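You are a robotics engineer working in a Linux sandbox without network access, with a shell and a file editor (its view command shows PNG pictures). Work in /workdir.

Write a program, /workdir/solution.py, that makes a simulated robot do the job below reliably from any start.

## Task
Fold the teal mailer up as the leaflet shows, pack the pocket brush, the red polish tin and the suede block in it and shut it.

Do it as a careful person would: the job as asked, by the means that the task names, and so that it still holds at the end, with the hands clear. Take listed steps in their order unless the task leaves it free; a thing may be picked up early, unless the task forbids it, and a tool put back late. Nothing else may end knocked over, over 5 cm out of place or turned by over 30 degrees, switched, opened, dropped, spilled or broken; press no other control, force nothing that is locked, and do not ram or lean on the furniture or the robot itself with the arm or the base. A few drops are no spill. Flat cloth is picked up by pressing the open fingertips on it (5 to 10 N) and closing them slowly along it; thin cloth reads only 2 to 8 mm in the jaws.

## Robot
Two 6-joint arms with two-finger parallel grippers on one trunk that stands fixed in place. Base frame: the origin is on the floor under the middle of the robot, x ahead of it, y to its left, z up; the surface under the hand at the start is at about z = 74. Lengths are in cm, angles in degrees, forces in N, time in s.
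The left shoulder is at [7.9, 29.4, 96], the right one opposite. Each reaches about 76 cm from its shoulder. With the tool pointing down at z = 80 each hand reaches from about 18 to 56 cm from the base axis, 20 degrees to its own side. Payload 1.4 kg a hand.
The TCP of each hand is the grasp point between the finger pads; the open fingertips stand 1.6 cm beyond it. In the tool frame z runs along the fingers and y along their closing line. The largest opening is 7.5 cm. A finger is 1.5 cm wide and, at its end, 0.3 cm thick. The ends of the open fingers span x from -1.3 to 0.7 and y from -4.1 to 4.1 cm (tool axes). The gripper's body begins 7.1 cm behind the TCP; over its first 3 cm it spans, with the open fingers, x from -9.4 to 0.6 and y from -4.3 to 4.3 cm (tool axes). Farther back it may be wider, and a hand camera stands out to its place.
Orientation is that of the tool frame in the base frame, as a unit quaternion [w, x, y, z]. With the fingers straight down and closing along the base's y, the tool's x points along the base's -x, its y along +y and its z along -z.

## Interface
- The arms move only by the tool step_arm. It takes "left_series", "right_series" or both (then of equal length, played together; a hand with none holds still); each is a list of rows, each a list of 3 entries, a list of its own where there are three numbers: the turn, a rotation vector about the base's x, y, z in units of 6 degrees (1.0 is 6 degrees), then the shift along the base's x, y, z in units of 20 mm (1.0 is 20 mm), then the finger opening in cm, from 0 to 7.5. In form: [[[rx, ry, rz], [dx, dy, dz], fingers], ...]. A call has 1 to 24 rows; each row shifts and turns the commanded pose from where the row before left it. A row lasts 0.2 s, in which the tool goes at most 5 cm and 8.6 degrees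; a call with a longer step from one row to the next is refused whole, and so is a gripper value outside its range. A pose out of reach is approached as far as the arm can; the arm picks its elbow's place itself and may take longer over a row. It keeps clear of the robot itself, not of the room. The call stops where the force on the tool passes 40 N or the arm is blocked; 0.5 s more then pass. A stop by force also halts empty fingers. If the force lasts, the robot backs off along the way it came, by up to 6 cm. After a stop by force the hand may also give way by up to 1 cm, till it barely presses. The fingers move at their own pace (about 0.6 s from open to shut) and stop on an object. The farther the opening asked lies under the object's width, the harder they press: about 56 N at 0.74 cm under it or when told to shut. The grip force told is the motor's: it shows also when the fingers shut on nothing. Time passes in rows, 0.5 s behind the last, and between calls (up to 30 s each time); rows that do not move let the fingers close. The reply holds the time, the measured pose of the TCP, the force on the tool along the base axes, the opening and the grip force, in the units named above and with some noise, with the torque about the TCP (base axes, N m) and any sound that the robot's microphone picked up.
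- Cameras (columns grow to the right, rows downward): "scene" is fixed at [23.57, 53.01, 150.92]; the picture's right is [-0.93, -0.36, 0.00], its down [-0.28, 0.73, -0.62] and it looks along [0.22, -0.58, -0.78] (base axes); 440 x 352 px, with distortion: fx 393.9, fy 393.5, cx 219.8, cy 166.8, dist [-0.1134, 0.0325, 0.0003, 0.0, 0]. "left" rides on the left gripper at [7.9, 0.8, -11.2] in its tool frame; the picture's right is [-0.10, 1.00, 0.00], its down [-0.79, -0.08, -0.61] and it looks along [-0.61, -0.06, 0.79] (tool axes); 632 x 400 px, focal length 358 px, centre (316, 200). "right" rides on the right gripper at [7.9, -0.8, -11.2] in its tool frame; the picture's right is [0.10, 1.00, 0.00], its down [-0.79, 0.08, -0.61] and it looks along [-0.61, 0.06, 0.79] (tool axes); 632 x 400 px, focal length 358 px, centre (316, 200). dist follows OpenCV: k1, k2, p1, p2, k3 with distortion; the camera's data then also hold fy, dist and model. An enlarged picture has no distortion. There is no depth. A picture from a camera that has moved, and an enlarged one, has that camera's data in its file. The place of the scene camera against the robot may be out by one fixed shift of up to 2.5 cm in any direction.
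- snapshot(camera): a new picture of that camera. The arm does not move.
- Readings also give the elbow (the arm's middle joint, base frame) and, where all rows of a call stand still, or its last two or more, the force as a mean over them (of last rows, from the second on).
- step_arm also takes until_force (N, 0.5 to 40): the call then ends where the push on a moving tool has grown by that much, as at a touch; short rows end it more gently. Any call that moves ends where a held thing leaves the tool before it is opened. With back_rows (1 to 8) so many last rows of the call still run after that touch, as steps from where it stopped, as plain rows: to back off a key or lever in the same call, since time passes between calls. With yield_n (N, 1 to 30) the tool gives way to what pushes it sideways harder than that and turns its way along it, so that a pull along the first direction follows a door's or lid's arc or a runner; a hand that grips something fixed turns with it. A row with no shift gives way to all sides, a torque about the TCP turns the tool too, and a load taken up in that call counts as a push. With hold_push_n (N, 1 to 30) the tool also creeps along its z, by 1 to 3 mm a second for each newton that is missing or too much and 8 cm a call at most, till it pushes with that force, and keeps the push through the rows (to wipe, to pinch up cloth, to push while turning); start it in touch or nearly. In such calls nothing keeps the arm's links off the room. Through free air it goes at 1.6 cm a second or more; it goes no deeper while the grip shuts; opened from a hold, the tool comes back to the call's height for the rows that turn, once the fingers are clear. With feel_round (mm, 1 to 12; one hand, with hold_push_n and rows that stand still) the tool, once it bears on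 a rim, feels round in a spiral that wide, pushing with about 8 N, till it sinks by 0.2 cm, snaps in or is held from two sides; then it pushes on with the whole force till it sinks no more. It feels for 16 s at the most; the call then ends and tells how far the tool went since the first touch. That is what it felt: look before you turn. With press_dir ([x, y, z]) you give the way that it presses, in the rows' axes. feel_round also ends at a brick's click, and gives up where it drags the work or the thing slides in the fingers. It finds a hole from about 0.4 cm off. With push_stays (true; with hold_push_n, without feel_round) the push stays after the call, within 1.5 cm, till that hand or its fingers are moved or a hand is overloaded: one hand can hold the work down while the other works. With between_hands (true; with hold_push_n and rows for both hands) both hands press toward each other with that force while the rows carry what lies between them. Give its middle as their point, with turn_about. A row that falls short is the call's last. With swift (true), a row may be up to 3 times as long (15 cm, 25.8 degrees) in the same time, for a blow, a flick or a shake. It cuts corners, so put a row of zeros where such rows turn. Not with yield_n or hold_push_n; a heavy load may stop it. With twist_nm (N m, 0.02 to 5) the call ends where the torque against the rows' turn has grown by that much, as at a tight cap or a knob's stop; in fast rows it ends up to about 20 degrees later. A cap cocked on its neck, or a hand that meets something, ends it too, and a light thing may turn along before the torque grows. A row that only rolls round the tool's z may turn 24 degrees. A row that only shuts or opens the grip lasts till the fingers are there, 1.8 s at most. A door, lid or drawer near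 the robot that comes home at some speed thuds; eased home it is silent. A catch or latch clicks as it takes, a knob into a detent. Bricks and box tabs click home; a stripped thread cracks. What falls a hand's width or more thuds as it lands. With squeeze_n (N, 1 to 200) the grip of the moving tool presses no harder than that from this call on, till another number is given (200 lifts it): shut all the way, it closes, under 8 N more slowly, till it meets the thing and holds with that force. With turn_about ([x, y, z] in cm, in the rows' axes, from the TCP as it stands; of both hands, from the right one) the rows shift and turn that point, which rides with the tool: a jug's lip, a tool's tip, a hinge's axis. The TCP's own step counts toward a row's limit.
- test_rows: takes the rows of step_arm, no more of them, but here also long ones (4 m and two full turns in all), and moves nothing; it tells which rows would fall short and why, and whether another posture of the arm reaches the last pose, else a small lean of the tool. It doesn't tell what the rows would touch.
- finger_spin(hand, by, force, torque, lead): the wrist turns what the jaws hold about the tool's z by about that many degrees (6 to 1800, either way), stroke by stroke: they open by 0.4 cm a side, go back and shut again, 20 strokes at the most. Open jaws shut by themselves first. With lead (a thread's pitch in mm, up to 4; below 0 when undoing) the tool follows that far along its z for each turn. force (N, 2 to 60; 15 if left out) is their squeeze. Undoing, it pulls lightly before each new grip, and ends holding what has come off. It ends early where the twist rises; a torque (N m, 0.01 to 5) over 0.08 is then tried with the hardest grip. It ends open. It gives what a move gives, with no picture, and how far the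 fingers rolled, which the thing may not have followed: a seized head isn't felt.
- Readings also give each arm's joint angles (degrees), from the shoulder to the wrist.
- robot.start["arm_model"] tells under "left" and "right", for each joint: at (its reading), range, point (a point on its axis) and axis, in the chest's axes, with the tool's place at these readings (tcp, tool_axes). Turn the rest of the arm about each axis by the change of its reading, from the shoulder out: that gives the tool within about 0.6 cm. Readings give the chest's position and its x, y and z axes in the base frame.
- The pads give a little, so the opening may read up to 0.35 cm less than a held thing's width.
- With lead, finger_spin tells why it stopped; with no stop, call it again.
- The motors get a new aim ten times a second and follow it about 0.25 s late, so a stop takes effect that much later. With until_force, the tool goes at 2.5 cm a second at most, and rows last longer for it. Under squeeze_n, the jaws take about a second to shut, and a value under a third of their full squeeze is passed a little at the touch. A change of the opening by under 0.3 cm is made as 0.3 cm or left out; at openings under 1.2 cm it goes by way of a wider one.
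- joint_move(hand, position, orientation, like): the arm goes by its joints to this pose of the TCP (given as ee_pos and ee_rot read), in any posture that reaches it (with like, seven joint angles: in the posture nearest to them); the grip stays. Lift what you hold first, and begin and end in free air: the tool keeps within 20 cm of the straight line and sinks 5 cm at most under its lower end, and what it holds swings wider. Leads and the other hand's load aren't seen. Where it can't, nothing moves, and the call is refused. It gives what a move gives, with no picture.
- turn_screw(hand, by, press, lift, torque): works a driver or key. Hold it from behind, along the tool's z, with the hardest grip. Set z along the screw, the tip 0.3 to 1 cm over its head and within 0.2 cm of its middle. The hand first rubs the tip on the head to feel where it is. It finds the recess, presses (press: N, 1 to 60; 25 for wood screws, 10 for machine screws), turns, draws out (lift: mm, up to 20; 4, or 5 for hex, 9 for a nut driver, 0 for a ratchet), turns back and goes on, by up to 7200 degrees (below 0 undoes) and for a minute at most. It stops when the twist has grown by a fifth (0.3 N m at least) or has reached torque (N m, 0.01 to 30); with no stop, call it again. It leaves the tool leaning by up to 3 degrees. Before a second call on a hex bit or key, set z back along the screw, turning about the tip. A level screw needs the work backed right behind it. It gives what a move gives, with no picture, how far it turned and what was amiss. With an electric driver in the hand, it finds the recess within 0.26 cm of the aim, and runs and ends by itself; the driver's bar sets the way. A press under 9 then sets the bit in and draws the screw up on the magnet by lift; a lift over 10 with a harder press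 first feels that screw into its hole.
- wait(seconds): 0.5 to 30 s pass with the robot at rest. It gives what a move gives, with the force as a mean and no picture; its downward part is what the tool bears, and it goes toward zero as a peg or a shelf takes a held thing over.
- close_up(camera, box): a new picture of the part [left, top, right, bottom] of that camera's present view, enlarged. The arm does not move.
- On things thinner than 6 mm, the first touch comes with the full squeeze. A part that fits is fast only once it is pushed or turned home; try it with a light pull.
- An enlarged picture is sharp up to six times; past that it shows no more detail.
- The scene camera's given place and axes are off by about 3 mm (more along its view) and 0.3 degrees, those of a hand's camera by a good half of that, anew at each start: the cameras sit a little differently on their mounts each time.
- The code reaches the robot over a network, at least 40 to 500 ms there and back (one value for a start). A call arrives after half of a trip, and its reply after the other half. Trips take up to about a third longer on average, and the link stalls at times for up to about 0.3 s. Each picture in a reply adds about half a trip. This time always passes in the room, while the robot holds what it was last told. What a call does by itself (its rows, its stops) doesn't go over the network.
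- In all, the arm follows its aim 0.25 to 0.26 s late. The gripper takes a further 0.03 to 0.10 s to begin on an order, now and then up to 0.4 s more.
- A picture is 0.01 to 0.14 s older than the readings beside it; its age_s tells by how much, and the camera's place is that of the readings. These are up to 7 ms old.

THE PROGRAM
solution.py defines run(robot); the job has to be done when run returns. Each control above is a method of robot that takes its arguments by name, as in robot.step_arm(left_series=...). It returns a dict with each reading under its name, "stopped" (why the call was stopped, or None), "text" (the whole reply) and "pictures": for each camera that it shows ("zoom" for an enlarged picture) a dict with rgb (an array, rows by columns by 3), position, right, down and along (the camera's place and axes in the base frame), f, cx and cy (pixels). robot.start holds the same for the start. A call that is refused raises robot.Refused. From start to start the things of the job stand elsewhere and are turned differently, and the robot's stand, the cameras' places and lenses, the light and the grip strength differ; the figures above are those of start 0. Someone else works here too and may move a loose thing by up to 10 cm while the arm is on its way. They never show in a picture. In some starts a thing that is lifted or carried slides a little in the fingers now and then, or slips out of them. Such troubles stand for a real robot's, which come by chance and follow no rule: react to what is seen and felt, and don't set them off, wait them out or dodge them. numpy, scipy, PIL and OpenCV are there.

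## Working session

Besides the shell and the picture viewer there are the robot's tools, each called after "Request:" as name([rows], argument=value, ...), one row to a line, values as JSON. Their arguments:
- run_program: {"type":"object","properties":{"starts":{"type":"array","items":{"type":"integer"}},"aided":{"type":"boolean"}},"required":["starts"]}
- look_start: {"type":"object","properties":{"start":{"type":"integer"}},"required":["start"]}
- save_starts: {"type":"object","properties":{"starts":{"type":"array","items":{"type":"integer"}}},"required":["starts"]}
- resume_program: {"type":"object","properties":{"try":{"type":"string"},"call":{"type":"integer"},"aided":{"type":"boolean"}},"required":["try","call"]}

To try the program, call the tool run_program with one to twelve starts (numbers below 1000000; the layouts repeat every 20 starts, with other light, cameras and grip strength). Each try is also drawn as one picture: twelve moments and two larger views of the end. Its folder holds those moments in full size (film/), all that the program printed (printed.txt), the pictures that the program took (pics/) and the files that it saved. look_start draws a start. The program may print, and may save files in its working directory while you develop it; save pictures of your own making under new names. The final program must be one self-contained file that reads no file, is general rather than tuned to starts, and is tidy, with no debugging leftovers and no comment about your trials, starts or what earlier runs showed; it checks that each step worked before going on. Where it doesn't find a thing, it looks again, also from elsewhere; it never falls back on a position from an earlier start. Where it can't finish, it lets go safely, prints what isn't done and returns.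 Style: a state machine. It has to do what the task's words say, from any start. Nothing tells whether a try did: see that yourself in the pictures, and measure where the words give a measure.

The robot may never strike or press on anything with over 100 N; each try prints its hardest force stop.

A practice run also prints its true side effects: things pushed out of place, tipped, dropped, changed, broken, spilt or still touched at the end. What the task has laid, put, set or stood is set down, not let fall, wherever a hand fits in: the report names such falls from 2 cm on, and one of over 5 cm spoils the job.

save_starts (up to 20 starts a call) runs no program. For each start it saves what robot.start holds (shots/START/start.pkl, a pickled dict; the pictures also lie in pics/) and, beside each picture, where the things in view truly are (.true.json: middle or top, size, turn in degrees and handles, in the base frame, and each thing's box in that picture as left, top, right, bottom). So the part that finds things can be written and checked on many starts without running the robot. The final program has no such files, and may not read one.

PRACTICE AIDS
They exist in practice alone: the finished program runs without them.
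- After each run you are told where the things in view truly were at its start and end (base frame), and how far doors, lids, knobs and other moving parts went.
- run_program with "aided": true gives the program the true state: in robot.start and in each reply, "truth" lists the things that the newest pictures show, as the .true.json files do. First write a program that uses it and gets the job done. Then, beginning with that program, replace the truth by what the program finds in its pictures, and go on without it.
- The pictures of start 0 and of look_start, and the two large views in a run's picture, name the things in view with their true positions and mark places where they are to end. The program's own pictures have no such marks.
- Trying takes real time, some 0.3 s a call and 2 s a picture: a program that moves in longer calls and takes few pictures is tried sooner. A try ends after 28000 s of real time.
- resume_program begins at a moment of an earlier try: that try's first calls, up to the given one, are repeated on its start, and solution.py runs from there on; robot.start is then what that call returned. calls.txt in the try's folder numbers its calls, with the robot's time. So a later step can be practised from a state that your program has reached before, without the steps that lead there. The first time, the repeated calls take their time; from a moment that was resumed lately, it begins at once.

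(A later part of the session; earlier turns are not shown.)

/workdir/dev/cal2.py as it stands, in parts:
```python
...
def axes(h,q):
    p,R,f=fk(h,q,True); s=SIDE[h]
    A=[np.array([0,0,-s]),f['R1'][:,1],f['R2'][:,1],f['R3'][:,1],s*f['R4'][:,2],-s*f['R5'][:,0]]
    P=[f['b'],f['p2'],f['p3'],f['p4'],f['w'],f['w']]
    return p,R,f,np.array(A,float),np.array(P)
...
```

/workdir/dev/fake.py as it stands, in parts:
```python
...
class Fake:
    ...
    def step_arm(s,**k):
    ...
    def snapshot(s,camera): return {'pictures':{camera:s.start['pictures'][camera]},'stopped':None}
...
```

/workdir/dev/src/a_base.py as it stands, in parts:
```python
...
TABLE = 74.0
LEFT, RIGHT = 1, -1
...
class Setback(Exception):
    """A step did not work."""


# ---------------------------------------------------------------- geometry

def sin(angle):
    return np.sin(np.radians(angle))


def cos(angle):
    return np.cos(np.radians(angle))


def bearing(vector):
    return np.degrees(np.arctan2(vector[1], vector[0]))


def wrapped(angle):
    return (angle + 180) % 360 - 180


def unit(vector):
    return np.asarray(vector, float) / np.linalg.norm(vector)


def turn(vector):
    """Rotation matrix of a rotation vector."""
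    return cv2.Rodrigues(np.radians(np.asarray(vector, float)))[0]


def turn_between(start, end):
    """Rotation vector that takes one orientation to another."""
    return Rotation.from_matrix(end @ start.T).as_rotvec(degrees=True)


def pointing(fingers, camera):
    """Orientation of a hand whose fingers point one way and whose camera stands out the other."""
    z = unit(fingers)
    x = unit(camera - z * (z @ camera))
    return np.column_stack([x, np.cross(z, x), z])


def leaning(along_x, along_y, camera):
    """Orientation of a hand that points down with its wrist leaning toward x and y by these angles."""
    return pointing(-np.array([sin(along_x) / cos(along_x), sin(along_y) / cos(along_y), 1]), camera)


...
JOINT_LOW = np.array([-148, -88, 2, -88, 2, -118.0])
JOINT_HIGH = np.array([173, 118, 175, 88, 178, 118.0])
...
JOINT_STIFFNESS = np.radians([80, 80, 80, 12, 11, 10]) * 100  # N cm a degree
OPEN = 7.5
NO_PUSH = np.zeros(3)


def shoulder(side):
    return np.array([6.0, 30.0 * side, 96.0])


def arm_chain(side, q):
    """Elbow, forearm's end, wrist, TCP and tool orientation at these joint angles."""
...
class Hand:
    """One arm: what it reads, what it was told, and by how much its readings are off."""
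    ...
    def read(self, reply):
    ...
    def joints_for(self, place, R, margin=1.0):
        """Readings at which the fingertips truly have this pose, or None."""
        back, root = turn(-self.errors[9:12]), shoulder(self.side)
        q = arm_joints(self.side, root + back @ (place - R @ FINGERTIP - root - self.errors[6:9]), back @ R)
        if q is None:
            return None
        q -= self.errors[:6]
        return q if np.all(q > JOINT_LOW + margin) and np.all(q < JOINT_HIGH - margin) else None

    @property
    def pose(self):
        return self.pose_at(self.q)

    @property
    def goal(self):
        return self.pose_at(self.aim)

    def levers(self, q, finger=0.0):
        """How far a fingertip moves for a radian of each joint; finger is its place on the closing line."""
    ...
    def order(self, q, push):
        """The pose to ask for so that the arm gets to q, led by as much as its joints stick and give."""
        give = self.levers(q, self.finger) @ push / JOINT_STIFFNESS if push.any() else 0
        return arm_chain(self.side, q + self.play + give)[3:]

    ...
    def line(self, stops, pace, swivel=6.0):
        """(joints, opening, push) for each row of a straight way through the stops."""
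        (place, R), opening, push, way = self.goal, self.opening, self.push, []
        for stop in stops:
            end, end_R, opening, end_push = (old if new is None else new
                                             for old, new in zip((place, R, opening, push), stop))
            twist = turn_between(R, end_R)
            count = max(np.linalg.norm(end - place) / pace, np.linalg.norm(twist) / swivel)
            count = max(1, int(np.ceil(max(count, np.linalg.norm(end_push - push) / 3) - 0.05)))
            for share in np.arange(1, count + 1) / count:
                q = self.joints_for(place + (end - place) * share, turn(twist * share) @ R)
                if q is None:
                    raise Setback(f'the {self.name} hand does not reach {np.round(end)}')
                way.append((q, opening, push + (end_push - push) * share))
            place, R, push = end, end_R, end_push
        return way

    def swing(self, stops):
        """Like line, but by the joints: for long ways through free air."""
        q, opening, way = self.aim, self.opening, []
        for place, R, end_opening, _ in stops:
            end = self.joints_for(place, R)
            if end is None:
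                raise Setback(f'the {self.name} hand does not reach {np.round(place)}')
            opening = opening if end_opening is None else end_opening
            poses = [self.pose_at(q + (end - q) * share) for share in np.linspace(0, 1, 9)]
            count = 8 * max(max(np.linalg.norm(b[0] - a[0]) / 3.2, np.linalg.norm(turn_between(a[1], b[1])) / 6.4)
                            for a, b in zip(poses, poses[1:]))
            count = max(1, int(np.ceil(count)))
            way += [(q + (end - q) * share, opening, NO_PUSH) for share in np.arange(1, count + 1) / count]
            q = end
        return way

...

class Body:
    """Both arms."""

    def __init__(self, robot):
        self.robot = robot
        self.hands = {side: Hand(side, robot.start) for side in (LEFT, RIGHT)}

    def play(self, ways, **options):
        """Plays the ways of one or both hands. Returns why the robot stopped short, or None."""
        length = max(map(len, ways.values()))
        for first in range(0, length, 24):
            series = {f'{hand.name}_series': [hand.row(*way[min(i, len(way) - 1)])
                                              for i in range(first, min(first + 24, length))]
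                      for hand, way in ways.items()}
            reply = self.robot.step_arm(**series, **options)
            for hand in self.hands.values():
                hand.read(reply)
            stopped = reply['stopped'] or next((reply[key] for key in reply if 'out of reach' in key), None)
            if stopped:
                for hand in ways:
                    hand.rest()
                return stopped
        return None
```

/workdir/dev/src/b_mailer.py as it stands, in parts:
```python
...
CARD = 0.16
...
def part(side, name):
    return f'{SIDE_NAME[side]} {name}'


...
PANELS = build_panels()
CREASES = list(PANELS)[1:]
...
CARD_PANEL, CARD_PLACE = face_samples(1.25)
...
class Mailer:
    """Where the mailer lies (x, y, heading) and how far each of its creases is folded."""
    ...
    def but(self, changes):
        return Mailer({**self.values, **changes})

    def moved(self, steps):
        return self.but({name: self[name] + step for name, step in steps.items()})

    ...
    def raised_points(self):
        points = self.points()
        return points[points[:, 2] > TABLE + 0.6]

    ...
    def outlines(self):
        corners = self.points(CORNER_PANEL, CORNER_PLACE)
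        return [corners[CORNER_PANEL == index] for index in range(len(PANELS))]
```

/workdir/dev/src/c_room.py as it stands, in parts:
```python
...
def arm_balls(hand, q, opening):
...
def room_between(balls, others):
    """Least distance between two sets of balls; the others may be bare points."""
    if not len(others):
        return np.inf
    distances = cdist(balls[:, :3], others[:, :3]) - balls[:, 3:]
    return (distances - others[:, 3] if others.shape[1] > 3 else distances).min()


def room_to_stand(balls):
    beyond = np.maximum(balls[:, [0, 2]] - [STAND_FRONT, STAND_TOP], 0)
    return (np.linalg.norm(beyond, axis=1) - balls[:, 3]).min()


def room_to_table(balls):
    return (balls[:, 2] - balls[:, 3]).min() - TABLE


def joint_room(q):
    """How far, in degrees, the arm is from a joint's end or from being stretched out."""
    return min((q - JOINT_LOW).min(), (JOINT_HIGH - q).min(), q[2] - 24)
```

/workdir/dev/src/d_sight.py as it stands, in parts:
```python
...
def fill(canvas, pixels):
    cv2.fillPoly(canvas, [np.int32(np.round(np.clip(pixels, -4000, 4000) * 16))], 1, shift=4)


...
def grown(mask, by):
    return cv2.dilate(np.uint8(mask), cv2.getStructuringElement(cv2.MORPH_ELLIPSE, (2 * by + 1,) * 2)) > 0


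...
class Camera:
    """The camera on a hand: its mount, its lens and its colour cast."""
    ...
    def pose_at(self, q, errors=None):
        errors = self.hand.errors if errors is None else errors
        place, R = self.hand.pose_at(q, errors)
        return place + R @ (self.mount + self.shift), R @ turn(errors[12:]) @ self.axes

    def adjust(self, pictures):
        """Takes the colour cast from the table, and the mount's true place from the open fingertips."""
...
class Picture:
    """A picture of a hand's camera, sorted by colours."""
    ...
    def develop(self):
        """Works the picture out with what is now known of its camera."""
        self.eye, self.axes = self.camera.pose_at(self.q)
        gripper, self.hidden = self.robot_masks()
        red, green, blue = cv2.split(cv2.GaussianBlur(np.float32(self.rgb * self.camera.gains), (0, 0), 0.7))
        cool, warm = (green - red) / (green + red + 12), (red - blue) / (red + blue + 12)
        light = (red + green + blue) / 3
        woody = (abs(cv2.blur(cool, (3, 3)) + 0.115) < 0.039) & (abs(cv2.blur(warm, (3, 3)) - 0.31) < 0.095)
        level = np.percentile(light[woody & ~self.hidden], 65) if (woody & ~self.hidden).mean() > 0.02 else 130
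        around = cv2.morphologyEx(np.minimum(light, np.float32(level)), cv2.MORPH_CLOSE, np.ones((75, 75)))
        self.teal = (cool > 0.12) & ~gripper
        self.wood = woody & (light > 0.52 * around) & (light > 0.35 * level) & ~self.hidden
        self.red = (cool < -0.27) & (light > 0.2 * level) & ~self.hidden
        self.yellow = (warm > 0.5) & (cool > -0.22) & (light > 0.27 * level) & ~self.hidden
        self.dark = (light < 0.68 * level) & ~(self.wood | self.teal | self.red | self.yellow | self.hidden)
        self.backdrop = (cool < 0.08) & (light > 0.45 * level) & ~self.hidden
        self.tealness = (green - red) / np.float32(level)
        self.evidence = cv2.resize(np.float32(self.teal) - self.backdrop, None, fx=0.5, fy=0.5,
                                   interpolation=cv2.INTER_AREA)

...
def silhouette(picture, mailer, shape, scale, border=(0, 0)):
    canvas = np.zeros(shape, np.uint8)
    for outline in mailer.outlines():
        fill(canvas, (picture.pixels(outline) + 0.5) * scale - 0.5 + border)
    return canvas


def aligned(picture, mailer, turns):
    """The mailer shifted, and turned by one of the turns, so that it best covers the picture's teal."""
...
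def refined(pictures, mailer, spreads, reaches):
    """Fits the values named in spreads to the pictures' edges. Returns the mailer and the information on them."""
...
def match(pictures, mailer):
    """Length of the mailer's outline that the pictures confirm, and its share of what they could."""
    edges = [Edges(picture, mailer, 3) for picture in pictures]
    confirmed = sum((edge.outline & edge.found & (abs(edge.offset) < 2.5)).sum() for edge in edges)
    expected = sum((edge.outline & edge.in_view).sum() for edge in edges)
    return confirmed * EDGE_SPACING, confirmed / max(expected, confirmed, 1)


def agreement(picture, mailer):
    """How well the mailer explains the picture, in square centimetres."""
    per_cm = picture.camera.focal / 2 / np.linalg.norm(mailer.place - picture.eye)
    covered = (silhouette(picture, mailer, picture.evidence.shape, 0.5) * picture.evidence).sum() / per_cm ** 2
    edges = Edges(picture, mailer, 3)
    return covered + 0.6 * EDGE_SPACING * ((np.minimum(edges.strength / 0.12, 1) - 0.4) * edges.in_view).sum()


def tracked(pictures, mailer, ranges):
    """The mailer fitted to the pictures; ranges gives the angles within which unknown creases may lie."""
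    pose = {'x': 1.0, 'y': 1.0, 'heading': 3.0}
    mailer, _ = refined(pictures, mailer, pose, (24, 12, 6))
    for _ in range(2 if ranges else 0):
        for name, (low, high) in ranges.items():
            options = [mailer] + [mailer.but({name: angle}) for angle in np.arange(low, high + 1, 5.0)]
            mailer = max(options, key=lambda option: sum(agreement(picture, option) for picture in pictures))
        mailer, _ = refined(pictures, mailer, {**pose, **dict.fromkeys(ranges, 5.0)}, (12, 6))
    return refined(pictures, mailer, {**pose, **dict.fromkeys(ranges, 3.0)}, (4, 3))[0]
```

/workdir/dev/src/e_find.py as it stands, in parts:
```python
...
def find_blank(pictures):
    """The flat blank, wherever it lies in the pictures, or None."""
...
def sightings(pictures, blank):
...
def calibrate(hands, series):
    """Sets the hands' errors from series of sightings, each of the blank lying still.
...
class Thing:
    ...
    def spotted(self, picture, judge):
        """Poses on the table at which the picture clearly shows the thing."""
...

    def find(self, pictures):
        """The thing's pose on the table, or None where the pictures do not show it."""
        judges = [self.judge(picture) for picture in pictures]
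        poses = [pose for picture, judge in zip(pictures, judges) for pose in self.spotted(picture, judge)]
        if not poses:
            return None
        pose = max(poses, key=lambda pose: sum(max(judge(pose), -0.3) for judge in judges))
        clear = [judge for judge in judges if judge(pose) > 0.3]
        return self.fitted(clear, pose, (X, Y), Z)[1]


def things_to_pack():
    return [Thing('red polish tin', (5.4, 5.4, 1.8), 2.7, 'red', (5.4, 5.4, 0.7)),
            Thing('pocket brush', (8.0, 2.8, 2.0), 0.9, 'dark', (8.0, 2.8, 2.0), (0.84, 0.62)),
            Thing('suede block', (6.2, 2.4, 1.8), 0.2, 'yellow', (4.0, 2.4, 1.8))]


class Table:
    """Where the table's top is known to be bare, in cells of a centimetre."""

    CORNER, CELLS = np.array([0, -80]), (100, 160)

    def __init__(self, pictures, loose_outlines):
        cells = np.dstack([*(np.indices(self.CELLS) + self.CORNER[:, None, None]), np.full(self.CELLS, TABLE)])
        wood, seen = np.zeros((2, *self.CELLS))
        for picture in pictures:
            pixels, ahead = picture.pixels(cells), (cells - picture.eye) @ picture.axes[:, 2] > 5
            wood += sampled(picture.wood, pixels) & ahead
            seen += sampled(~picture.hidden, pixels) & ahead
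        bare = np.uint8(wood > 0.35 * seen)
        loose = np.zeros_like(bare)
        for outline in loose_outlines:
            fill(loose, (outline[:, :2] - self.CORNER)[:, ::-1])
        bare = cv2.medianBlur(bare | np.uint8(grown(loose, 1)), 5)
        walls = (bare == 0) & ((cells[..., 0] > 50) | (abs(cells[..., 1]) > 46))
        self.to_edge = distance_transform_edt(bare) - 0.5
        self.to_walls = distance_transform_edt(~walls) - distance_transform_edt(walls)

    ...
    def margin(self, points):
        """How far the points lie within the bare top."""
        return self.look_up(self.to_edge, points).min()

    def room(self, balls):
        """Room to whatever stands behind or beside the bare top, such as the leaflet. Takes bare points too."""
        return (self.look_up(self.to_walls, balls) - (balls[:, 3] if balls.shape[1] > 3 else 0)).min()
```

```bash
cd /workdir; python3 - <<'P'
s=open('dev/src/e_find.py').read()
s=s.replace('''    def find(self, pictures):''','''    def find(self, pictures, table):''')
s=s.replace('''        poses = [pose for picture, judge in zip(pictures, judges) for pose in self.spotted(picture, judge)]
''','''        poses = [pose for picture, judge in zip(pictures, judges) for pose in self.spotted(picture, judge)
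                 if table.margin(pose[0][None]) > 0]
''')
s=s.replace("def __init__(self, pictures, loose_outlines):","def __init__(self, pictures, mailer):")
s=s.replace('''        loose = np.zeros_like(bare)
        for outline in loose_outlines:
            fill(loose, (outline[:, :2] - self.CORNER)[:, ::-1])
        bare = cv2.medianBlur(bare | np.uint8(grown(loose, 1)), 5)
''','''        for outline in mailer.outlines():
            fill(bare, (outline[:, :2] - self.CORNER)[:, ::-1])
        bare = ~grown(~grown(cv2.medianBlur(bare, 3), 5), 5)
''').replace("walls = (bare == 0) &","walls = ~bare &").replace('"""Where the table\'s top is known to be bare, in cells of a centimetre."""','"""Where the table\'s top is known to be bare but for loose things, in cells of a centimetre."""')
open('dev/src/e_find.py','w').write(s)

s=open('dev/src/d_sight.py').read()
a=s.index("def tracked(")
s=s[:a]+'''def tracked(pictures, mailer, ranges, loose):
    """The mailer fitted to the pictures.

    The creases in ranges may stand anywhere within theirs; the loose ones may be a little off.
    """
    spreads = {'x': 1.0, 'y': 1.0, 'heading': 3.0, **dict.fromkeys(loose, 2.5), **dict.fromkeys(ranges, 5.0)}
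    mailer, _ = refined(pictures, mailer, spreads, (20, 12, 7))
    for _ in range(2 if ranges else 0):
        for name, (low, high) in ranges.items():
            options = [mailer] + [mailer.but({name: angle}) for angle in np.arange(low, high + 1, 5.0)]
            mailer = max(options, key=lambda option: sum(agreement(picture, option) for picture in pictures))
        mailer, _ = refined(pictures, mailer, spreads, (10, 6))
    return refined(pictures, mailer, spreads, (4, 3))[0]
'''
open('dev/src/d_sight.py','w').write(s)

s=open('dev/src/a_base.py').read()
s=s.replace('''def leaning(along_x''','''def slanted(toward, angle, camera):
    """Orientation of a hand that points down with its wrist leaning one way by the angle."""
    return pointing(-toward * sin(angle) - Z * cos(angle), camera)


def leaning(along_x''')
s=s.replace('''def unit(vector):''','''def vec(*coordinates):
    return np.array(coordinates, float)


def level(angle):
    """The level direction with this bearing."""
    return vec(cos(angle), sin(angle), 0)


def unit(vector):''')
s=s.replace('''    @property
    def pose(self):''','''    def joints_near(self, place, R, q):
        """Like joints_for, but at a joint's end the hand may lean a little otherwise; q lies close by."""
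        def miss(angles):
            reached, reached_R = self.pose_at(angles)
            return np.append(100 * (reached - place), turn_between(R, reached_R))

        exact = self.joints_for(place, R)
        if exact is not None:
            return exact
        low, high = np.maximum(JOINT_LOW + 1, [-180, -180, 18, -180, -180, -180]), JOINT_HIGH - 1
        near = least_squares(miss, np.clip(q, low, high), bounds=(low, high), xtol=1e-4)
        if np.linalg.norm(near.fun) > 12:
            raise Setback(f'the {self.name} hand does not reach {np.round(place)}')
        return near.x

    @property
    def pose(self):''')
s=s.replace("        return arm_chain(self.side, q + self.play + give)[3:]","        return arm_chain(self.side, np.clip(q + self.play + give, JOINT_LOW + 0.5, JOINT_HIGH - 0.5))[3:]")
s=s.replace('''        (place, R), opening, push, way = self.goal, self.opening, self.push, []''','''        q, (place, R), opening, push, way = self.aim, self.goal, self.opening, self.push, []''')
s=s.replace('''                q = self.joints_for(place + (end - place) * share, turn(twist * share) @ R)
                if q is None:
                    raise Setback(f'the {self.name} hand does not reach {np.round(end)}')
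''','''                q = self.joints_near(place + (end - place) * share, turn(twist * share) @ R, q)
''')
a=s.index("    def swing(self"); b=s.index("class Body:")
s=s[:a]+'''    def swing(self, ends, opening):
        """Like line, but straight in the joints from one set of angles to the next: for free air."""
        way = []
        for start, end in zip([self.aim] + ends, ends):
            poses = [self.pose_at(q) for q in np.linspace(start, end, 9)]
            count = 8 * max(max(np.linalg.norm(b[0] - a[0]) / 3.2, np.linalg.norm(turn_between(a[1], b[1])) / 6.4)
                            for a, b in zip(poses, poses[1:]))
            way += [(q, opening, NO_PUSH) for q in np.linspace(start, end, 2 + int(count))[1:]]
        return way

    def compliance(self, direction):
        """By how much the fingertip gives way to a newton along the direction."""
        levers = self.levers(self.q, self.finger) @ direction
        return levers @ np.radians(levers / JOINT_STIFFNESS)


'''+s[b:]
s=s.replace('''        self.hands = {side: Hand(side, robot.start) for side in (LEFT, RIGHT)}
''','''        self.hands = {side: Hand(side, robot.start) for side in (LEFT, RIGHT)}
        self.clicks = 0
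''')
s=s.replace('''"""Plays the ways of one or both hands. Returns why the robot stopped short, or None."""''','''"""Plays the ways of one or both hands together."""''')
s=s.replace('''            reply = self.robot.step_arm(**series, **options)
''','''            try:
                reply = self.robot.step_arm(**series, **options)
            except self.robot.Refused as refusal:
                self.halt(ways, refusal)
            self.clicks += 'click' in str(reply.get('heard'))
''')
s=s.replace('''                for hand in ways:
                    hand.rest()
                return stopped
        return None
''','''                self.halt(ways, stopped)

    @staticmethod
    def halt(hands, reason):
        for hand in hands:
            hand.rest()
        raise Halted(str(reason))
''')
s=s.replace('''    """A step did not work."""
''','''    """A step did not work."""


class Halted(Setback):
    """The robot stopped short of what it was told."""
''')
s=s.replace('''NO_PUSH = np.zeros(3)
''','''NO_PUSH = np.zeros(3)
FULL_SQUEEZE = 200

# A stop on a hand's way; what is left out stays as it was. The push is the force to exert there.
Stop = namedtuple('Stop', 'place R opening push', defaults=[None] * 4)
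PAUSE = Stop()
''')
open('dev/src/a_base.py','w').write(s.rstrip()+'\n')
s=open('dev/src/d_sight.py').read()
s=s.replace("level = np.percentile","usual = np.percentile").replace("np.float32(level)","np.float32(usual)").replace("* level)","* usual)")
open('dev/src/d_sight.py','w').write(s)
P
grep -n "level" dev/src/d_sight.py
cat > dev/src/f_bench.py <<'E'


# ---------------------------------------------------------------- moving about and looking

GAZE = unit([-0.42, 0, 0.91])  # in tool axes: the middle of the part of a picture that the fingers leave free
WANTED_ROOM = 2.5
NO_POINTS = np.zeros((0, 3))

# How a hand holds the mailer: by which part, where the mailer then lay, and the function that lets go.
Hold = namedtuple('Hold', 'part mailer release')


def ramp(angles, values):
    return lambda angle: np.interp(angle, angles, values)


def value_at(angle, value):
    return value(angle) if callable(value) else value


def lowest_corner(R, opening=0.0):
    """How far the fingers reach below the hand's place."""
    return abs(R[2, 0]) * 0.6 + abs(R[2, 1]) * (opening / 2 + 0.25)


class Arc(namedtuple('Arc', 'hinge start quarter radius R behind')):
    """The way of a fingertip that pushes a panel round its crease, from the start toward the quarter turn."""

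    def outward(self, angle):
        return self.start * cos(angle) + self.quarter * sin(angle)

    def place(self, angle):
        return self.hinge + self.outward(angle) * value_at(angle, self.radius) - self.behind * self.outward(angle + 90)

    def stops(self, first, last, moment=0.0, inward=0.0, step=8):
        return [Stop(self.place(angle), value_at(angle, self.R), None,
                     value_at(angle, moment) / value_at(angle, self.radius) * self.outward(angle + 90)
                     - value_at(angle, inward) * self.outward(angle))
                for angle in np.linspace(first, last, 2 + int(abs(last - first) / (step + 0.1)))[1:]]


class Bench:
    """The robot at its table, with what it knows of the mailer and the things."""

    def __init__(self, robot):
        self.robot, self.body = robot, Body(robot)
        self.hands = self.body.hands
        self.cameras = {hand: Camera(hand, robot.start['pictures'][hand.name]) for hand in self.hands.values()}
        self.things, self.packed = things_to_pack(), []
        self.mailer = self.table = None
        self.series = []  # of sightings of the flat blank
        self.lid_side = LEFT  # where the lid points while the first walls go up
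        self.locked = set()  # creases that can move no more
        self.holds = {}  # hand -> Hold
        self.loads = {}  # hand -> (thing, its pose in the hand's frame)

    def other(self, hand):
        return self.hands[-hand.side]

    def expect(self, folds):
        self.mailer = self.mailer.but(folds)

    # moves in the mailer's frame

    def placed(self, hand, stop):
        mailer = self.holds[hand].mailer if hand in self.holds else self.mailer
        place, R, opening, push = stop
        return Stop(None if place is None else mailer.at(place), None if R is None else mailer.axes @ R,
                    opening, None if push is None else mailer.axes @ push)

    def move(self, hand, *stops, pace=2.0, **options):
        """Straight through stops given in the base frame."""
        self.body.play({hand: hand.line(stops, pace)}, **options)

    def go(self, hand, *stops, pace=2.0, **options):
        """Straight through stops given in the mailer's frame."""
        self.move(hand, *(self.placed(hand, stop) for stop in stops), pace=pace, **options)

    def fly(self, hand, place, R, opening):
        """Through free air to a pose given in the mailer's frame."""
        hand.finger = 0.0
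        self.travel(hand, *self.placed(hand, Stop(place, R))[:2], opening)

    def back_off(self, hand, distance, rise=0.0):
        place, R = hand.goal
        self.move(hand, Stop(push=NO_PUSH), Stop(place + rise * Z), Stop(place + rise * Z - distance * R[:, 2]))

    def sweep(self, hand, arc, angles, moment, gain=0.4, most=14.0):
        """Pushes a panel along the arc, leg by leg; where the finger lags, it pushes harder and goes on from there."""
        more = 0.0
        for first, last in zip(angles, angles[1:]):
            for _ in range(4):
                self.go(hand, *arc.stops(first, last, lambda angle: max(0, value_at(angle, moment) + more)), pace=1.5)
                ahead, radius = self.mailer.axes @ arc.outward(last + 90), value_at(last, arc.radius)
                lag = (hand.goal[0] - hand.pose[0]) @ ahead
                usual = value_at(last, moment)
                more = np.clip(more + gain * lag / hand.compliance(ahead) * radius, -0.4 * usual, most)
                if lag < 0.5 + 0.06 * radius or more == most:
                    break
                first = last - np.degrees((lag - 0.3) / radius)

    # ways through free air

    def obstacles(self, hand):
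        other = self.other(hand)
        carried = [thing for thing, _ in self.loads.values()]
        things = [thing.points() for thing in self.things if thing.pose and thing not in carried]
        return (arm_balls(other, other.aim, other.opening), self.mailer.raised_points() if self.mailer else NO_POINTS,
                np.vstack(things + [NO_POINTS]))

    def rooms(self, hand, q, opening, obstacles):
        """Room to the other arm, the card, the things, the stand, the table and what stands behind it."""
        balls = arm_balls(hand, q, opening)
        if hand in self.loads:
            (thing, held), (place, R) = self.loads[hand], hand.pose_at(q)
            corners = place + thing.points(held)[::3] @ R.T
            balls = np.vstack([balls, np.pad(corners, ((0, 0), (0, 1)))])
        arm, card, things = obstacles
        return np.array([room_between(balls, arm) - 1, room_between(balls, card), room_between(balls, things) + 1,
                         room_to_stand(balls), room_to_table(balls), self.table.room(balls) if self.table else 9.0])

    def detours(self, hand, q):
        """Lists of joint angles to pass on leaving q or on coming to it, the plainest first."""
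        place, R = hand.pose_at(q)
        out = hand.side * Y
        shifts = (6 * Z, -7 * R[:, 2], 9 * out, 7 * Z + 9 * out, 13 * Z, 5 * Z - 7 * X, 13 * Z + 13 * out)
        return [[]] + [[via] for via in (hand.joints_for(place + shift, R) for shift in shifts) if via is not None]

    def travel(self, hand, place, R, opening):
        """Takes the hand to the pose by a way that keeps clear of everything."""
        end = hand.joints_for(place, R)
        if end is None:
            end = hand.joints_near(place, R, hand.aim)
        other = self.other(hand)
        if other not in self.holds and self.rooms(hand, end, opening, self.obstacles(hand))[0] < 2 * WANTED_ROOM:
            self.home(other)
        obstacles = self.obstacles(hand)
        wanted = np.minimum(WANTED_ROOM, np.minimum(self.rooms(hand, hand.aim, hand.opening, obstacles),
                                                    self.rooms(hand, end, opening, obstacles)) - 0.3)
        best = None
        pairs = sorted(itertools.product(enumerate(self.detours(hand, hand.aim)), enumerate(self.detours(hand, end))),
                       key=lambda pair: pair[0][0] + pair[1][0])
        for middle in ([], [hand.joints_for(*home_pose(hand))]):
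            for (_, leaving), (_, coming) in pairs:
                way = hand.swing(leaving, hand.opening)
                way += hand.swing(leaving + middle + coming + [end], opening)[len(way):]
                rooms = np.min([self.rooms(hand, q, gap, obstacles) for q, gap, _ in way], axis=0)
                want = np.maximum(0, wanted - rooms)
                cost = want @ want + 0.01 * len(way)
                if best is None or cost < best[0]:
                    best = cost, way, want, rooms
                if not want.any():
                    return self.body.play({hand: way})
            if best[2].max() < 1:
                break
        _, way, want, rooms = best
        if np.any((want > 0.5) & (rooms < 0)):
            raise Setback(f'no clear way for the {hand.name} hand to {np.round(place)}')
        return self.body.play({hand: way})

    def home(self, hand):
        place, R = home_pose(hand)
        if np.linalg.norm(hand.goal[0] - place) > 1:
            self.travel(hand, place, R, hand.opening)

    # holding the mailer

    def take_hold(self, hand, held_part, release):
        self.holds[hand] = Hold(held_part, self.mailer, release)

    def holds_by(self, hand, held_part):
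        return hand in self.holds and self.holds[hand].part == held_part

    def release(self, hand):
        if hand in self.holds:
            try:
                self.holds[hand].release(self, hand)
            finally:
                del self.holds[hand]

    # looking

    def picture(self, hand):
        other = self.other(hand)
        shot = self.robot.snapshot(camera=hand.name)['pictures'][hand.name]
        return Picture(self.cameras[hand], shot, hand.gap, arm_balls(other, other.q, other.gap))

    def viewpoint(self, hand, target, R, distance):
        """The pose with this orientation from which the camera sees the target, or None if it is not to be had."""
        place = target - R @ (distance * GAZE + self.cameras[hand].mount)
        q = hand.joints_for(place, R, margin=4)
        if q is None or joint_room(q) < 4:
            return None
        rooms = self.rooms(hand, q, OPEN, self.obstacles(hand))
        return (place, R) if rooms[0 if self.other(hand) in self.holds else 1:].min() > WANTED_ROOM else None

    def views(self, hand, target, distance, bearings, leans=(15, 25, 5, 35)):
        """Pictures of the target, one from each bearing (0 is the robot's side, 90 the hand's own) that can be had."""
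        for angle in bearings:
            out = level(180 - hand.side * angle)
            poses = (self.viewpoint(hand, target, slanted(out, lean, out), distance + more)
                     for more in (0, 5) for lean in leans)
            pose = next(filter(None, poses), None)
            if pose:
                self.travel(hand, *pose, OPEN)
                yield self.picture(hand)

    def look(self, hand, ranges=None, bearings=(50,)):
        """Brings the mailer's place and folds up to date; ranges tells which creases may stand how far off."""
        points = self.mailer.points()
        middle = (points.min(axis=0) + points.max(axis=0)) / 2
        distance = 31 + 0.5 * (middle[2] - TABLE) + 0.2 * np.ptp(points, axis=0).max()
        spare = [angle for angle in (60, 25, 90, 0) if min(abs(angle - np.array(bearings))) > 12]
        pictures = []
        for picture in self.views(hand, middle, distance, [*bearings, *spare]):
            pictures.append(picture)
            if len(pictures) >= len(bearings) and self.follow(pictures[-2:], ranges or {}):
                return
        if not (pictures and self.follow(pictures[-1:], ranges or {})):
            raise Setback('the mailer does not look as it should')

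    def follow(self, pictures, ranges):
        """Fits the mailer to the pictures; tells whether it fits."""
        loose = [name for name in CREASES if self.mailer[name] and name not in self.locked]
        fits = []
        for turns in (None, range(-12, 13, 4), range(-90, 91, 6)):
            start = aligned(pictures[-1], aligned(pictures[-1], self.mailer, turns), (0,)) if turns else self.mailer
            fit = tracked(pictures, start, ranges, loose)
            fits.append((*match(pictures, fit), fit))
            if fits[-1][0] > 15 and fits[-1][1] > 0.85:
                break
        length, share, fit = max(fits, key=lambda entry: entry[0] * entry[1])
        if length > 15 and share > 0.65:
            self.mailer = fit
        return self.mailer is fit


def home_pose(hand):
    return vec(32, 34 * hand.side, 94), pointing(-Z, -X)
E
cat > dev/src/g_prepare.py <<'E'


# ---------------------------------------------------------------- getting ready

# Poses (x, y, z, lean) of the left hand from which the table is searched; the right hand mirrors them.
SEARCH_POSES = ((30, 15, 97, 0), (42, 17, 100, -15), (44, 39, 99, -15), (33, 41, 96, 0))
# Leans (ahead, outward) and camera sides (ahead, outward) that put the wrist through the postures it will work in.
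TRIAL_VIEWS = (((-10, 25), (0, 1)), ((-25, 0), (0, 1)), ((0, 10), (0, 1)), ((-5, 5), (-1, 0)), ((-25, 10), (-1, 0)),
               ((-10, 25), (-1, 0)), ((0, 48), (-1, 0)), ((-10, 55), (0, -1)))
PRESS_SPOTS = [vec(a, b * side, 0) for a, b in ((7.5, 0), (7.5, 6), (-7.5, 3), (-7.5, 6.5), (7, 10), (-7, 10), (0, 10.7),
                                                (0, 16.2), (13, 0), (13, 6), (15.5, 9), (18, 4))
               for side in ((1, -1) if b else (1,))]
SHOVE_PRESS = 16

Press = namedtuple('Press', 'spot R lean balls')


def search_table(bench):
    """Pictures of the whole table."""
    pictures = []
    for x, y, z, lean in SEARCH_POSES:
        poses = {hand: (vec(x, y * side, z), leaning(lean, 0, -X)) for side, hand in bench.hands.items()}
        if bench.mailer:
            for hand, pose in poses.items():
                bench.travel(hand, *pose, OPEN)
        else:
            bench.body.play({hand: hand.swing([hand.joints_for(*pose)], OPEN) for hand, pose in poses.items()})
        pictures += [bench.picture(hand) for hand in poses]
    return pictures


def trial_pictures(bench, hand):
    """Pictures of the flat blank from many postures of the arm."""
    pictures, out = [], hand.side * Y
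    bench.home(bench.other(hand))
    for (ahead, outward), (camera_ahead, camera_out) in TRIAL_VIEWS:
        R = leaning(ahead, outward * hand.side, camera_ahead * X + camera_out * out)
        pose = bench.viewpoint(hand, bench.mailer.at(4 * X), R, 35)
        if pose and (bench.table or arm_balls(hand, hand.joints_for(*pose), OPEN)[:, 0].max() < 54):
            bench.travel(hand, *pose, OPEN)
            pictures.append(bench.picture(hand))
    return pictures


def calibrate_on_blank(bench, pictures):
    """Calibrates both arms on the flat blank and finds the things; adds its own pictures to the given ones."""
    for hand in bench.hands.values():
        pictures += trial_pictures(bench, hand)
    series = sightings(pictures, bench.mailer)
    if len(series) < 4:
        raise Setback('the blank is not seen well enough')
    bench.mailer, agreeing = calibrate(list(bench.hands.values()), bench.series + [series])
    if agreeing < 0.85:
        raise Setback('the blank did not lie still')
    bench.series.append(series)
    for picture in pictures:
        picture.develop()
    bench.table = bench.table or Table(pictures, bench.mailer)
    for thing in bench.things:
        thing.pose = thing.find(pictures, bench.table) or thing.pose


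def survey(bench):
    bench.mailer = None
    pictures = search_table(bench)
    for camera in bench.cameras.values():
        camera.adjust([picture for picture in pictures if picture.camera is camera])
    for picture in pictures:
        picture.develop()
    bench.mailer = find_blank(pictures)
    if not bench.mailer:
        raise Setback('the flat mailer is not in sight')
    calibrate_on_blank(bench, pictures)
    bench.lid_side = LEFT if wrapped(bench.mailer['heading']) > 0 else RIGHT


def sideways_goal(bench):
    """The blank lying crosswise, so that one arm has the lid on its side and the other the front wall."""
    return Mailer({'x': 35.5, 'y': -4 * bench.lid_side, 'heading': 92 * bench.lid_side})


def steps_to(mailer, goal):
    return {'x': goal['x'] - mailer['x'], 'y': goal['y'] - mailer['y'],
            'heading': wrapped(goal['heading'] - mailer['heading'])}


def on_the_way(mailer, steps, count):
    return [mailer.moved({name: step * share for name, step in steps.items()}) for share in np.linspace(0, 1, count)]


def lies_sideways(bench):
    steps = steps_to(bench.mailer, sideways_goal(bench))
    return abs(steps['heading']) < 5 and np.hypot(steps['x'], steps['y']) < 1.5


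def presses(bench, hand, way):
    """How the hand can press on the blank and stay with it all the way."""
    found, obstacles = [], (NO_POINTS, NO_POINTS, bench.obstacles(hand)[2])
    for spot, angle, lean in itertools.product(PRESS_SPOTS, range(0, 360, 45), (18, 36)):
        R = slanted(level(angle), lean, level(angle))
        spot = spot + (CARD + lowest_corner(R)) * Z
        poses = [(mailer.at(spot), mailer.axes @ R) for mailer in way]
        if any(place[0] < 29 or unit(shoulder(hand.side) - place) @ axes[:, 0] < -0.1 for place, axes in poses):
            continue
        poses += [(place - 7 * axes[:, 2], axes) for place, axes in (poses[0], poses[-1])]
        angles = [hand.joints_for(*pose) for pose in poses]
        if any(q is None or joint_room(q) < 6 for q in angles):
            continue
        rooms = np.min([bench.rooms(hand, q, 0, obstacles) for q in angles], axis=0)
        if rooms[[2, 3, 5]].min() > 2:
            found.append(Press(spot, R, lean, [arm_balls(hand, q, 0) for q in angles[:len(way)]]))
    return found


def plan_shove(bench):
    """The steps by which to shove the blank now, and a press for both hands or for one."""
    steps = steps_to(bench.mailer, sideways_goal(bench))
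    steps['heading'] = 1.1 * steps['heading'] + np.clip(steps['heading'], -3, 3)
    hands = list(bench.hands.values())
    wanted = min(1.5, bench.table.room(bench.mailer.points()) - 0.5)
    for shift, twist in ((1, 1), (0.6, 0.6), (1, 0.3), (0.3, 0.3), (1, 0), (0.4, 0)):
        stroke = {'x': steps['x'] * shift, 'y': steps['y'] * shift, 'heading': steps['heading'] * twist}
        if min(bench.table.room(mailer.points()) for mailer in on_the_way(bench.mailer, stroke, 10)) < wanted:
            continue
        way = on_the_way(bench.mailer, stroke, 4)
        pairs = [(min(np.linalg.norm(a.spot - b.spot), 24) - (a.lean + b.lean) / 12, a, b)
                 for a, b in itertools.product(*(presses(bench, hand, way) for hand in hands))]
        for _, a, b in sorted(pairs, key=lambda pair: -pair[0]):
            if np.linalg.norm(a.spot - b.spot) > 12 and min(map(room_between, a.balls, b.balls)) > 3:
                return stroke, dict(zip(hands, (a, b)))
    hand = bench.hands[LEFT if bench.mailer['y'] > 0 else RIGHT]
    pull = vec(steps['x'], steps['y'], 0) * min(1, 12 / np.hypot(steps['x'], steps['y']))
    stroke = {'x': pull[0], 'y': pull[1]}
    options = presses(bench, hand, on_the_way(bench.mailer, stroke, 3))
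    if not options:
        raise Setback('the blank is out of reach')
    return stroke, {hand: max(options, key=lambda press: bench.mailer.axes @ (press.spot - 3 * X) @ pull)}


def shove_blank(bench):
    """Presses on the blank and slides it toward where it is to lie."""
    stroke, plan = plan_shove(bench)
    for hand in bench.hands.values():
        if hand is not next(iter(plan)):
            bench.home(hand)
    pictures = []
    for hand, press in plan.items():
        bench.fly(hand, press.spot - 7 * press.R[:, 2], press.R, 0)
        pictures.append(bench.picture(hand))
    planned = bench.mailer
    bench.follow(pictures, {})
    if np.abs(bench.mailer.points() - planned.points()).max() > 2:
        raise Setback('the blank has been moved')
    bench.body.play({hand: hand.line([bench.placed(hand, Stop(press.spot + 0.5 * Z))], 2)
                     for hand, press in plan.items()})
    count = int(max(abs(stroke.get('heading', 0)) / 4, np.hypot(stroke['x'], stroke['y']))) + 3
    way, ways, down = on_the_way(bench.mailer, stroke, count), {}, -SHOVE_PRESS * Z
    for hand, press in plan.items():
        places = [mailer.at(press.spot) for mailer in way]
        drags = [SHOVE_PRESS / 3 * step / max(0.2, np.linalg.norm(step)) for step in np.diff(places, axis=0)]
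        angles = [hand.joints_near(place, mailer.axes @ press.R, hand.aim) for place, mailer in zip(places, way)]
        ways[hand] = ([(angles[0], 0, down * share) for share in (0.3, 0.6, 1, 1)]
                      + [(q, 0, down + drag) for q, drag in zip(angles, drags[:1] + drags)]
                      + [(angles[-1], 0, down * share) for share in (1, 0.5, 0)])
    bench.body.play(ways)
    bench.mailer = on_the_way(bench.mailer, stroke, 6)[4]
    bench.body.play({hand: hand.line([Stop(hand.goal[0] + Z), Stop(hand.goal[0] + Z - 6 * hand.goal[1][:, 2])], 2)
                     for hand in plan})
E
cat > dev/src/h_fold.py <<'E'


# ---------------------------------------------------------------- front and back wall

BOX_PLACE = {'x': 43.0, 'y': 0.0}
BACK_CREASE, FRONT_CREASE = vec(4.85, 0, 0.1), vec(-4.85, 0, CARD / 2)
WALL = 5.16


def lift_off(bench, hand):
    bench.back_off(hand, 10, rise=1.0)


def press_down(bench, hand, spot, R, force):
    """Holds the blank down with a fingertip."""
    spot = spot + (CARD + lowest_corner(R)) * Z
    bench.fly(hand, spot - 10 * R[:, 2], R, 0)
    bench.take_hold(hand, 'floor', lift_off)
    bench.go(hand, Stop(spot + 0.5 * Z))
    bench.go(hand, Stop(spot, push=-force * Z), PAUSE, pace=0.5)


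def claw_front(bench, hand, top=25):
    """Lifts the front wall's edge off the table: one finger bears on the floor while the other claws at the edge."""
    side = bench.lid_side
    span, heel = WALL + 0.9, vec(-3.95, -2.5 * side, CARD)
    R, down = pointing(-Z, side * Y), -19 * Z
    toward_heel = np.sign(R[:, 1] @ X)

    def pose(angle, gap, lift=0.0):
        tilt = turn(angle * Y)
        return heel - tilt @ X * gap / 2 + lift * Z, tilt @ R

    bench.fly(hand, pose(-1.3, span + 0.7, 8)[0], R, span + 0.7)
    hand.finger = toward_heel * (span + 0.7) * 0.15
    bench.go(hand, Stop(*pose(-1.3, span + 0.7, 0.4)), Stop(*pose(-1.3, span + 0.7), push=down), pace=1.5)
    bench.go(hand, Stop(*pose(-1.3, span), span - 0.8), PAUSE, PAUSE, PAUSE, pace=0.1, squeeze_n=12)
    hand.finger = toward_heel * span / 2
    bench.go(hand, *(Stop(*pose(angle, span - 0.1), span - 1) for angle in np.linspace(-1.3, top, 5)[1:]), pace=1)
    bench.go(hand, Stop(*pose(top, OPEN), OPEN, -3 * Z), Stop(*pose(0.8 * top, OPEN, 1.5), push=NO_PUSH),
             Stop(*pose(0, OPEN, 8.5)), pace=1.5, squeeze_n=FULL_SQUEEZE)
    bench.expect({'front': max(9, bench.mailer['front'])})


def loosen_front(bench):
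    hand = bench.hands[-bench.lid_side]
    bench.home(bench.other(hand))
    claw_front(bench, hand)


def loosen_back(bench):
    """Bends the back crease by lifting the front end; let go, the blank rocks back and the lid stands up."""
    side = bench.lid_side
    holder, lifter = bench.hands[side], bench.hands[-side]
    blade, b = slanted(-X, 55, side * Y), -2.5 * side
    press_down(bench, holder, 7 * X, slanted(X, 40, side * Y), 14)
    edge = vec(-4.85 - WALL, b, -0.05)
    bench.fly(lifter, edge - 1.3 * X + 2 * Z - 5 * blade[:, 2], blade, 0)
    bench.go(lifter, Stop(edge - 1.3 * X + 1.2 * Z), Stop(edge - 1.3 * X), pace=1)
    bench.go(lifter, Stop(edge + 0.7 * X), pace=0.6)
    arc = Arc(BACK_CREASE + b * Y, -X, Z, ramp([0, 15], [14.1, 13.8]), blade, 0.25)
    bench.sweep(lifter, arc, (0, 15, 30, 48), ramp([0, 15, 30], [4, 20, 12]))
    bench.go(lifter, *arc.stops(48, 10, step=15), Stop(vec(-12, b, 2.5)), Stop(vec(-13, b, 6)))
    bench.release(holder)
    bench.expect({'back': 17})


def lid_end_height(mailer):
    return mailer.points(np.array([list(PANELS).index('tuck')]), vec(24, 0, 0)[None])[0, 2] - TABLE


def raise_back(bench):
    """Folds the back wall far over, so that it springs back to upright."""
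    side, start = bench.lid_side, bench.mailer['back']
    lifter, holder = bench.hands[side], bench.hands[-side]
    blade, foot = slanted(X, 55, side * Y), slanted(-X, 60, side * Y)
    arc = Arc(BACK_CREASE, X, Z, ramp([0, 50, 75, 115], [17, 17, 12, 4.5]), blade, 0.25)

    def slide_out(bench, hand):
        bench.go(hand, Stop(push=NO_PUSH), Stop(vec(-4.8, 0, 1.2)), Stop(vec(-4.8, 0, 1.2) - 12 * foot[:, 2]))

    bench.home(lifter)
    bench.fly(holder, vec(-3.8, 0, 4) - 6 * foot[:, 2], foot, 0)
    bench.take_hold(holder, 'floor', slide_out)
    bench.go(holder, Stop(vec(-3.3, 0, 4)), Stop(vec(-3.8, 0, 0.7)), pace=1)
    bench.go(holder, Stop(vec(-3.8, 0, 0.45), push=-10 * Z))
    if start < 40:
        height = min(2.0, lid_end_height(bench.mailer) - 1.8)
        bench.fly(lifter, vec(26, 0, height + 1), blade, 0)
        bench.go(lifter, Stop(vec(21.5, 0, height)))
        angles = [10, 30, 50, 75, 95, 115, 139]
    else:
        bench.fly(lifter, arc.place(start - 25), blade, 0)
        angles = [start - 25] + [angle for angle in (75, 95, 115, 139) if angle > start - 15]
    bench.expect({'back': 100})
    bench.sweep(lifter, arc, angles, ramp([15, 40], [0, 11]), gain=0.3, most=11)
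    bench.go(lifter, Stop(push=vec(-1.5, 0, -3)))
    bench.release(holder)
    try:
        for first, last in ((139, 150), (150, 158), (158, 167)):
            bench.go(lifter, *arc.stops(first, last, ramp([135, 142, 150, 160, 167], [12, 18, 50, 95, 120]),
                                        ramp([135, 148, 160], [1.2, 3.5, 4]), step=4), pace=1.5)
    except Halted:
        pass
    back = arc._replace(radius=4.3)
    bench.go(lifter, *back.stops(160, 70, step=18), Stop(vec(10, 0, 5)), Stop(vec(14, 0, 7)))
    bench.expect({'back': 92, 'lid': 4, part(LEFT, 'back ear'): -42, part(RIGHT, 'back ear'): -42})


def on_front(angle, height, b):
    return FRONT_CREASE + vec(-height * cos(angle), b, height * sin(angle))


def carry(bench, hand, goal):
    """Slides the mailer, which the hand holds, to the goal."""
    held, (place, R) = bench.holds[hand], hand.goal
    place, R = held.mailer.axes.T @ (place - held.mailer.place), held.mailer.axes.T @ R
    steps = steps_to(bench.mailer, goal)
    way = on_the_way(held.mailer, steps, 7)[1:]
    bench.body.play({hand: hand.line([Stop(mailer.at(place), mailer.axes @ R) for mailer in way], 2, 7.5)})
    bench.holds[hand], bench.mailer = held._replace(mailer=way[-1]), bench.mailer.moved(steps)


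def raise_front(bench):
    """Pinches the front wall, stands it up and swings the mailer round by it, its front to the robot."""
    side, start = bench.lid_side, bench.mailer['front']
    hand, b, gap = bench.hands[-side], -3 * side, 2.5

    def pinch(angle, height=3.7):
        return on_front(angle, height, b), slanted(-X, 90 - angle, side * Y)

    def slip_off(bench, hand):
        bench.go(hand, Stop(*pinch(70), push=NO_PUSH), Stop(*pinch(60), 3), PAUSE, PAUSE, Stop(*pinch(60, 10)),
                 squeeze_n=FULL_SQUEEZE)

    bench.home(bench.other(hand))
    if start < 25:
        start, R, up = 29, pinch(29)[1], vec(sin(29), 0, cos(29))
        lower_tip = [vec(a, b, z) + gap / 2 * up for a, z in ((-11.5, 2), (-11.5, 1.2), (-11.3, 0.05), (-8.9, 0.05))]
        bench.fly(hand, lower_tip[0] - 4 * R[:, 2], R, gap)
        bench.go(hand, Stop(lower_tip[1]), Stop(lower_tip[2]), pace=1)
        bench.go(hand, Stop(lower_tip[3]), pace=0.6)
        bench.go(hand, Stop(on_front(20, 3.8, b) + 0.5 * up, opening=1.2), Stop(*pinch(29), 0), PAUSE, PAUSE, PAUSE,
                 squeeze_n=40)
    else:
        start = max(start, 40)
        bench.fly(hand, *pinch(start, 10), 3.5)
        bench.go(hand, Stop(*pinch(start)), Stop(opening=0), *[PAUSE] * 4, squeeze_n=40)
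    bench.take_hold(hand, 'front edge', slip_off)
    bench.go(hand, *(Stop(*pinch(angle), push=-3 * Z) for angle in np.linspace(start, 103, 11)[1:]),
             Stop(*pinch(90), push=NO_PUSH))
    bench.expect({'front': 90})
    carry(bench, hand, Mailer({**BOX_PLACE, 'heading': 15 * side}))
    bench.release(hand)
    bench.expect({'front': 52})


def front_grip(hand, angle):
    return (on_front(angle, 1.1, 5.3 * hand.side),
            turn((angle - 90) * Y) @ leaning(0, 20 * hand.side, hand.side * Y))


def tilt_front(bench, hand, first, last):
    bench.go(hand, *(Stop(*front_grip(hand, angle), push=-12 * Z) for angle in np.linspace(first, last, 5)[1:]), PAUSE)
    bench.expect({'front': last})


def hold_front(bench, hand):
    """Holds the mailer down by the foot of its front wall, with that wall upright and square to the robot."""
    def slip_off(bench, hand):
        rest = 85 if bench.locked else 68
        place, R = front_grip(hand, rest)
        bench.go(hand, Stop(push=-3 * Z), Stop(place, R, push=NO_PUSH), Stop(opening=2), Stop(place + 0.3 * Z, opening=3.5),
                 PAUSE, Stop(place - 8 * R[:, 2]), squeeze_n=FULL_SQUEEZE)
        bench.expect({'front': 90 if bench.locked else 55})

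    if bench.holds_by(hand, 'front'):
        return
    if bench.holds:
        free_hands(bench)
        bench.look(hand, {'front': (30, 95)})
    start = np.clip(bench.mailer['front'] + 5, 55, 90)
    place, R = front_grip(hand, start)
    bench.fly(hand, place - 8 * R[:, 2], R, 4)
    bench.take_hold(hand, 'front', slip_off)
    bench.go(hand, Stop(place + 0.3 * Z))
    bench.go(hand, Stop(place, opening=2), Stop(opening=0), PAUSE, PAUSE, PAUSE, squeeze_n=25)
    bench.go(hand, *(Stop(*front_grip(hand, angle), push=-3 * Z) for angle in np.linspace(start, 90, 5)[1:]))
    bench.expect({'front': 90})
    square = Mailer({**BOX_PLACE, 'heading': 0})
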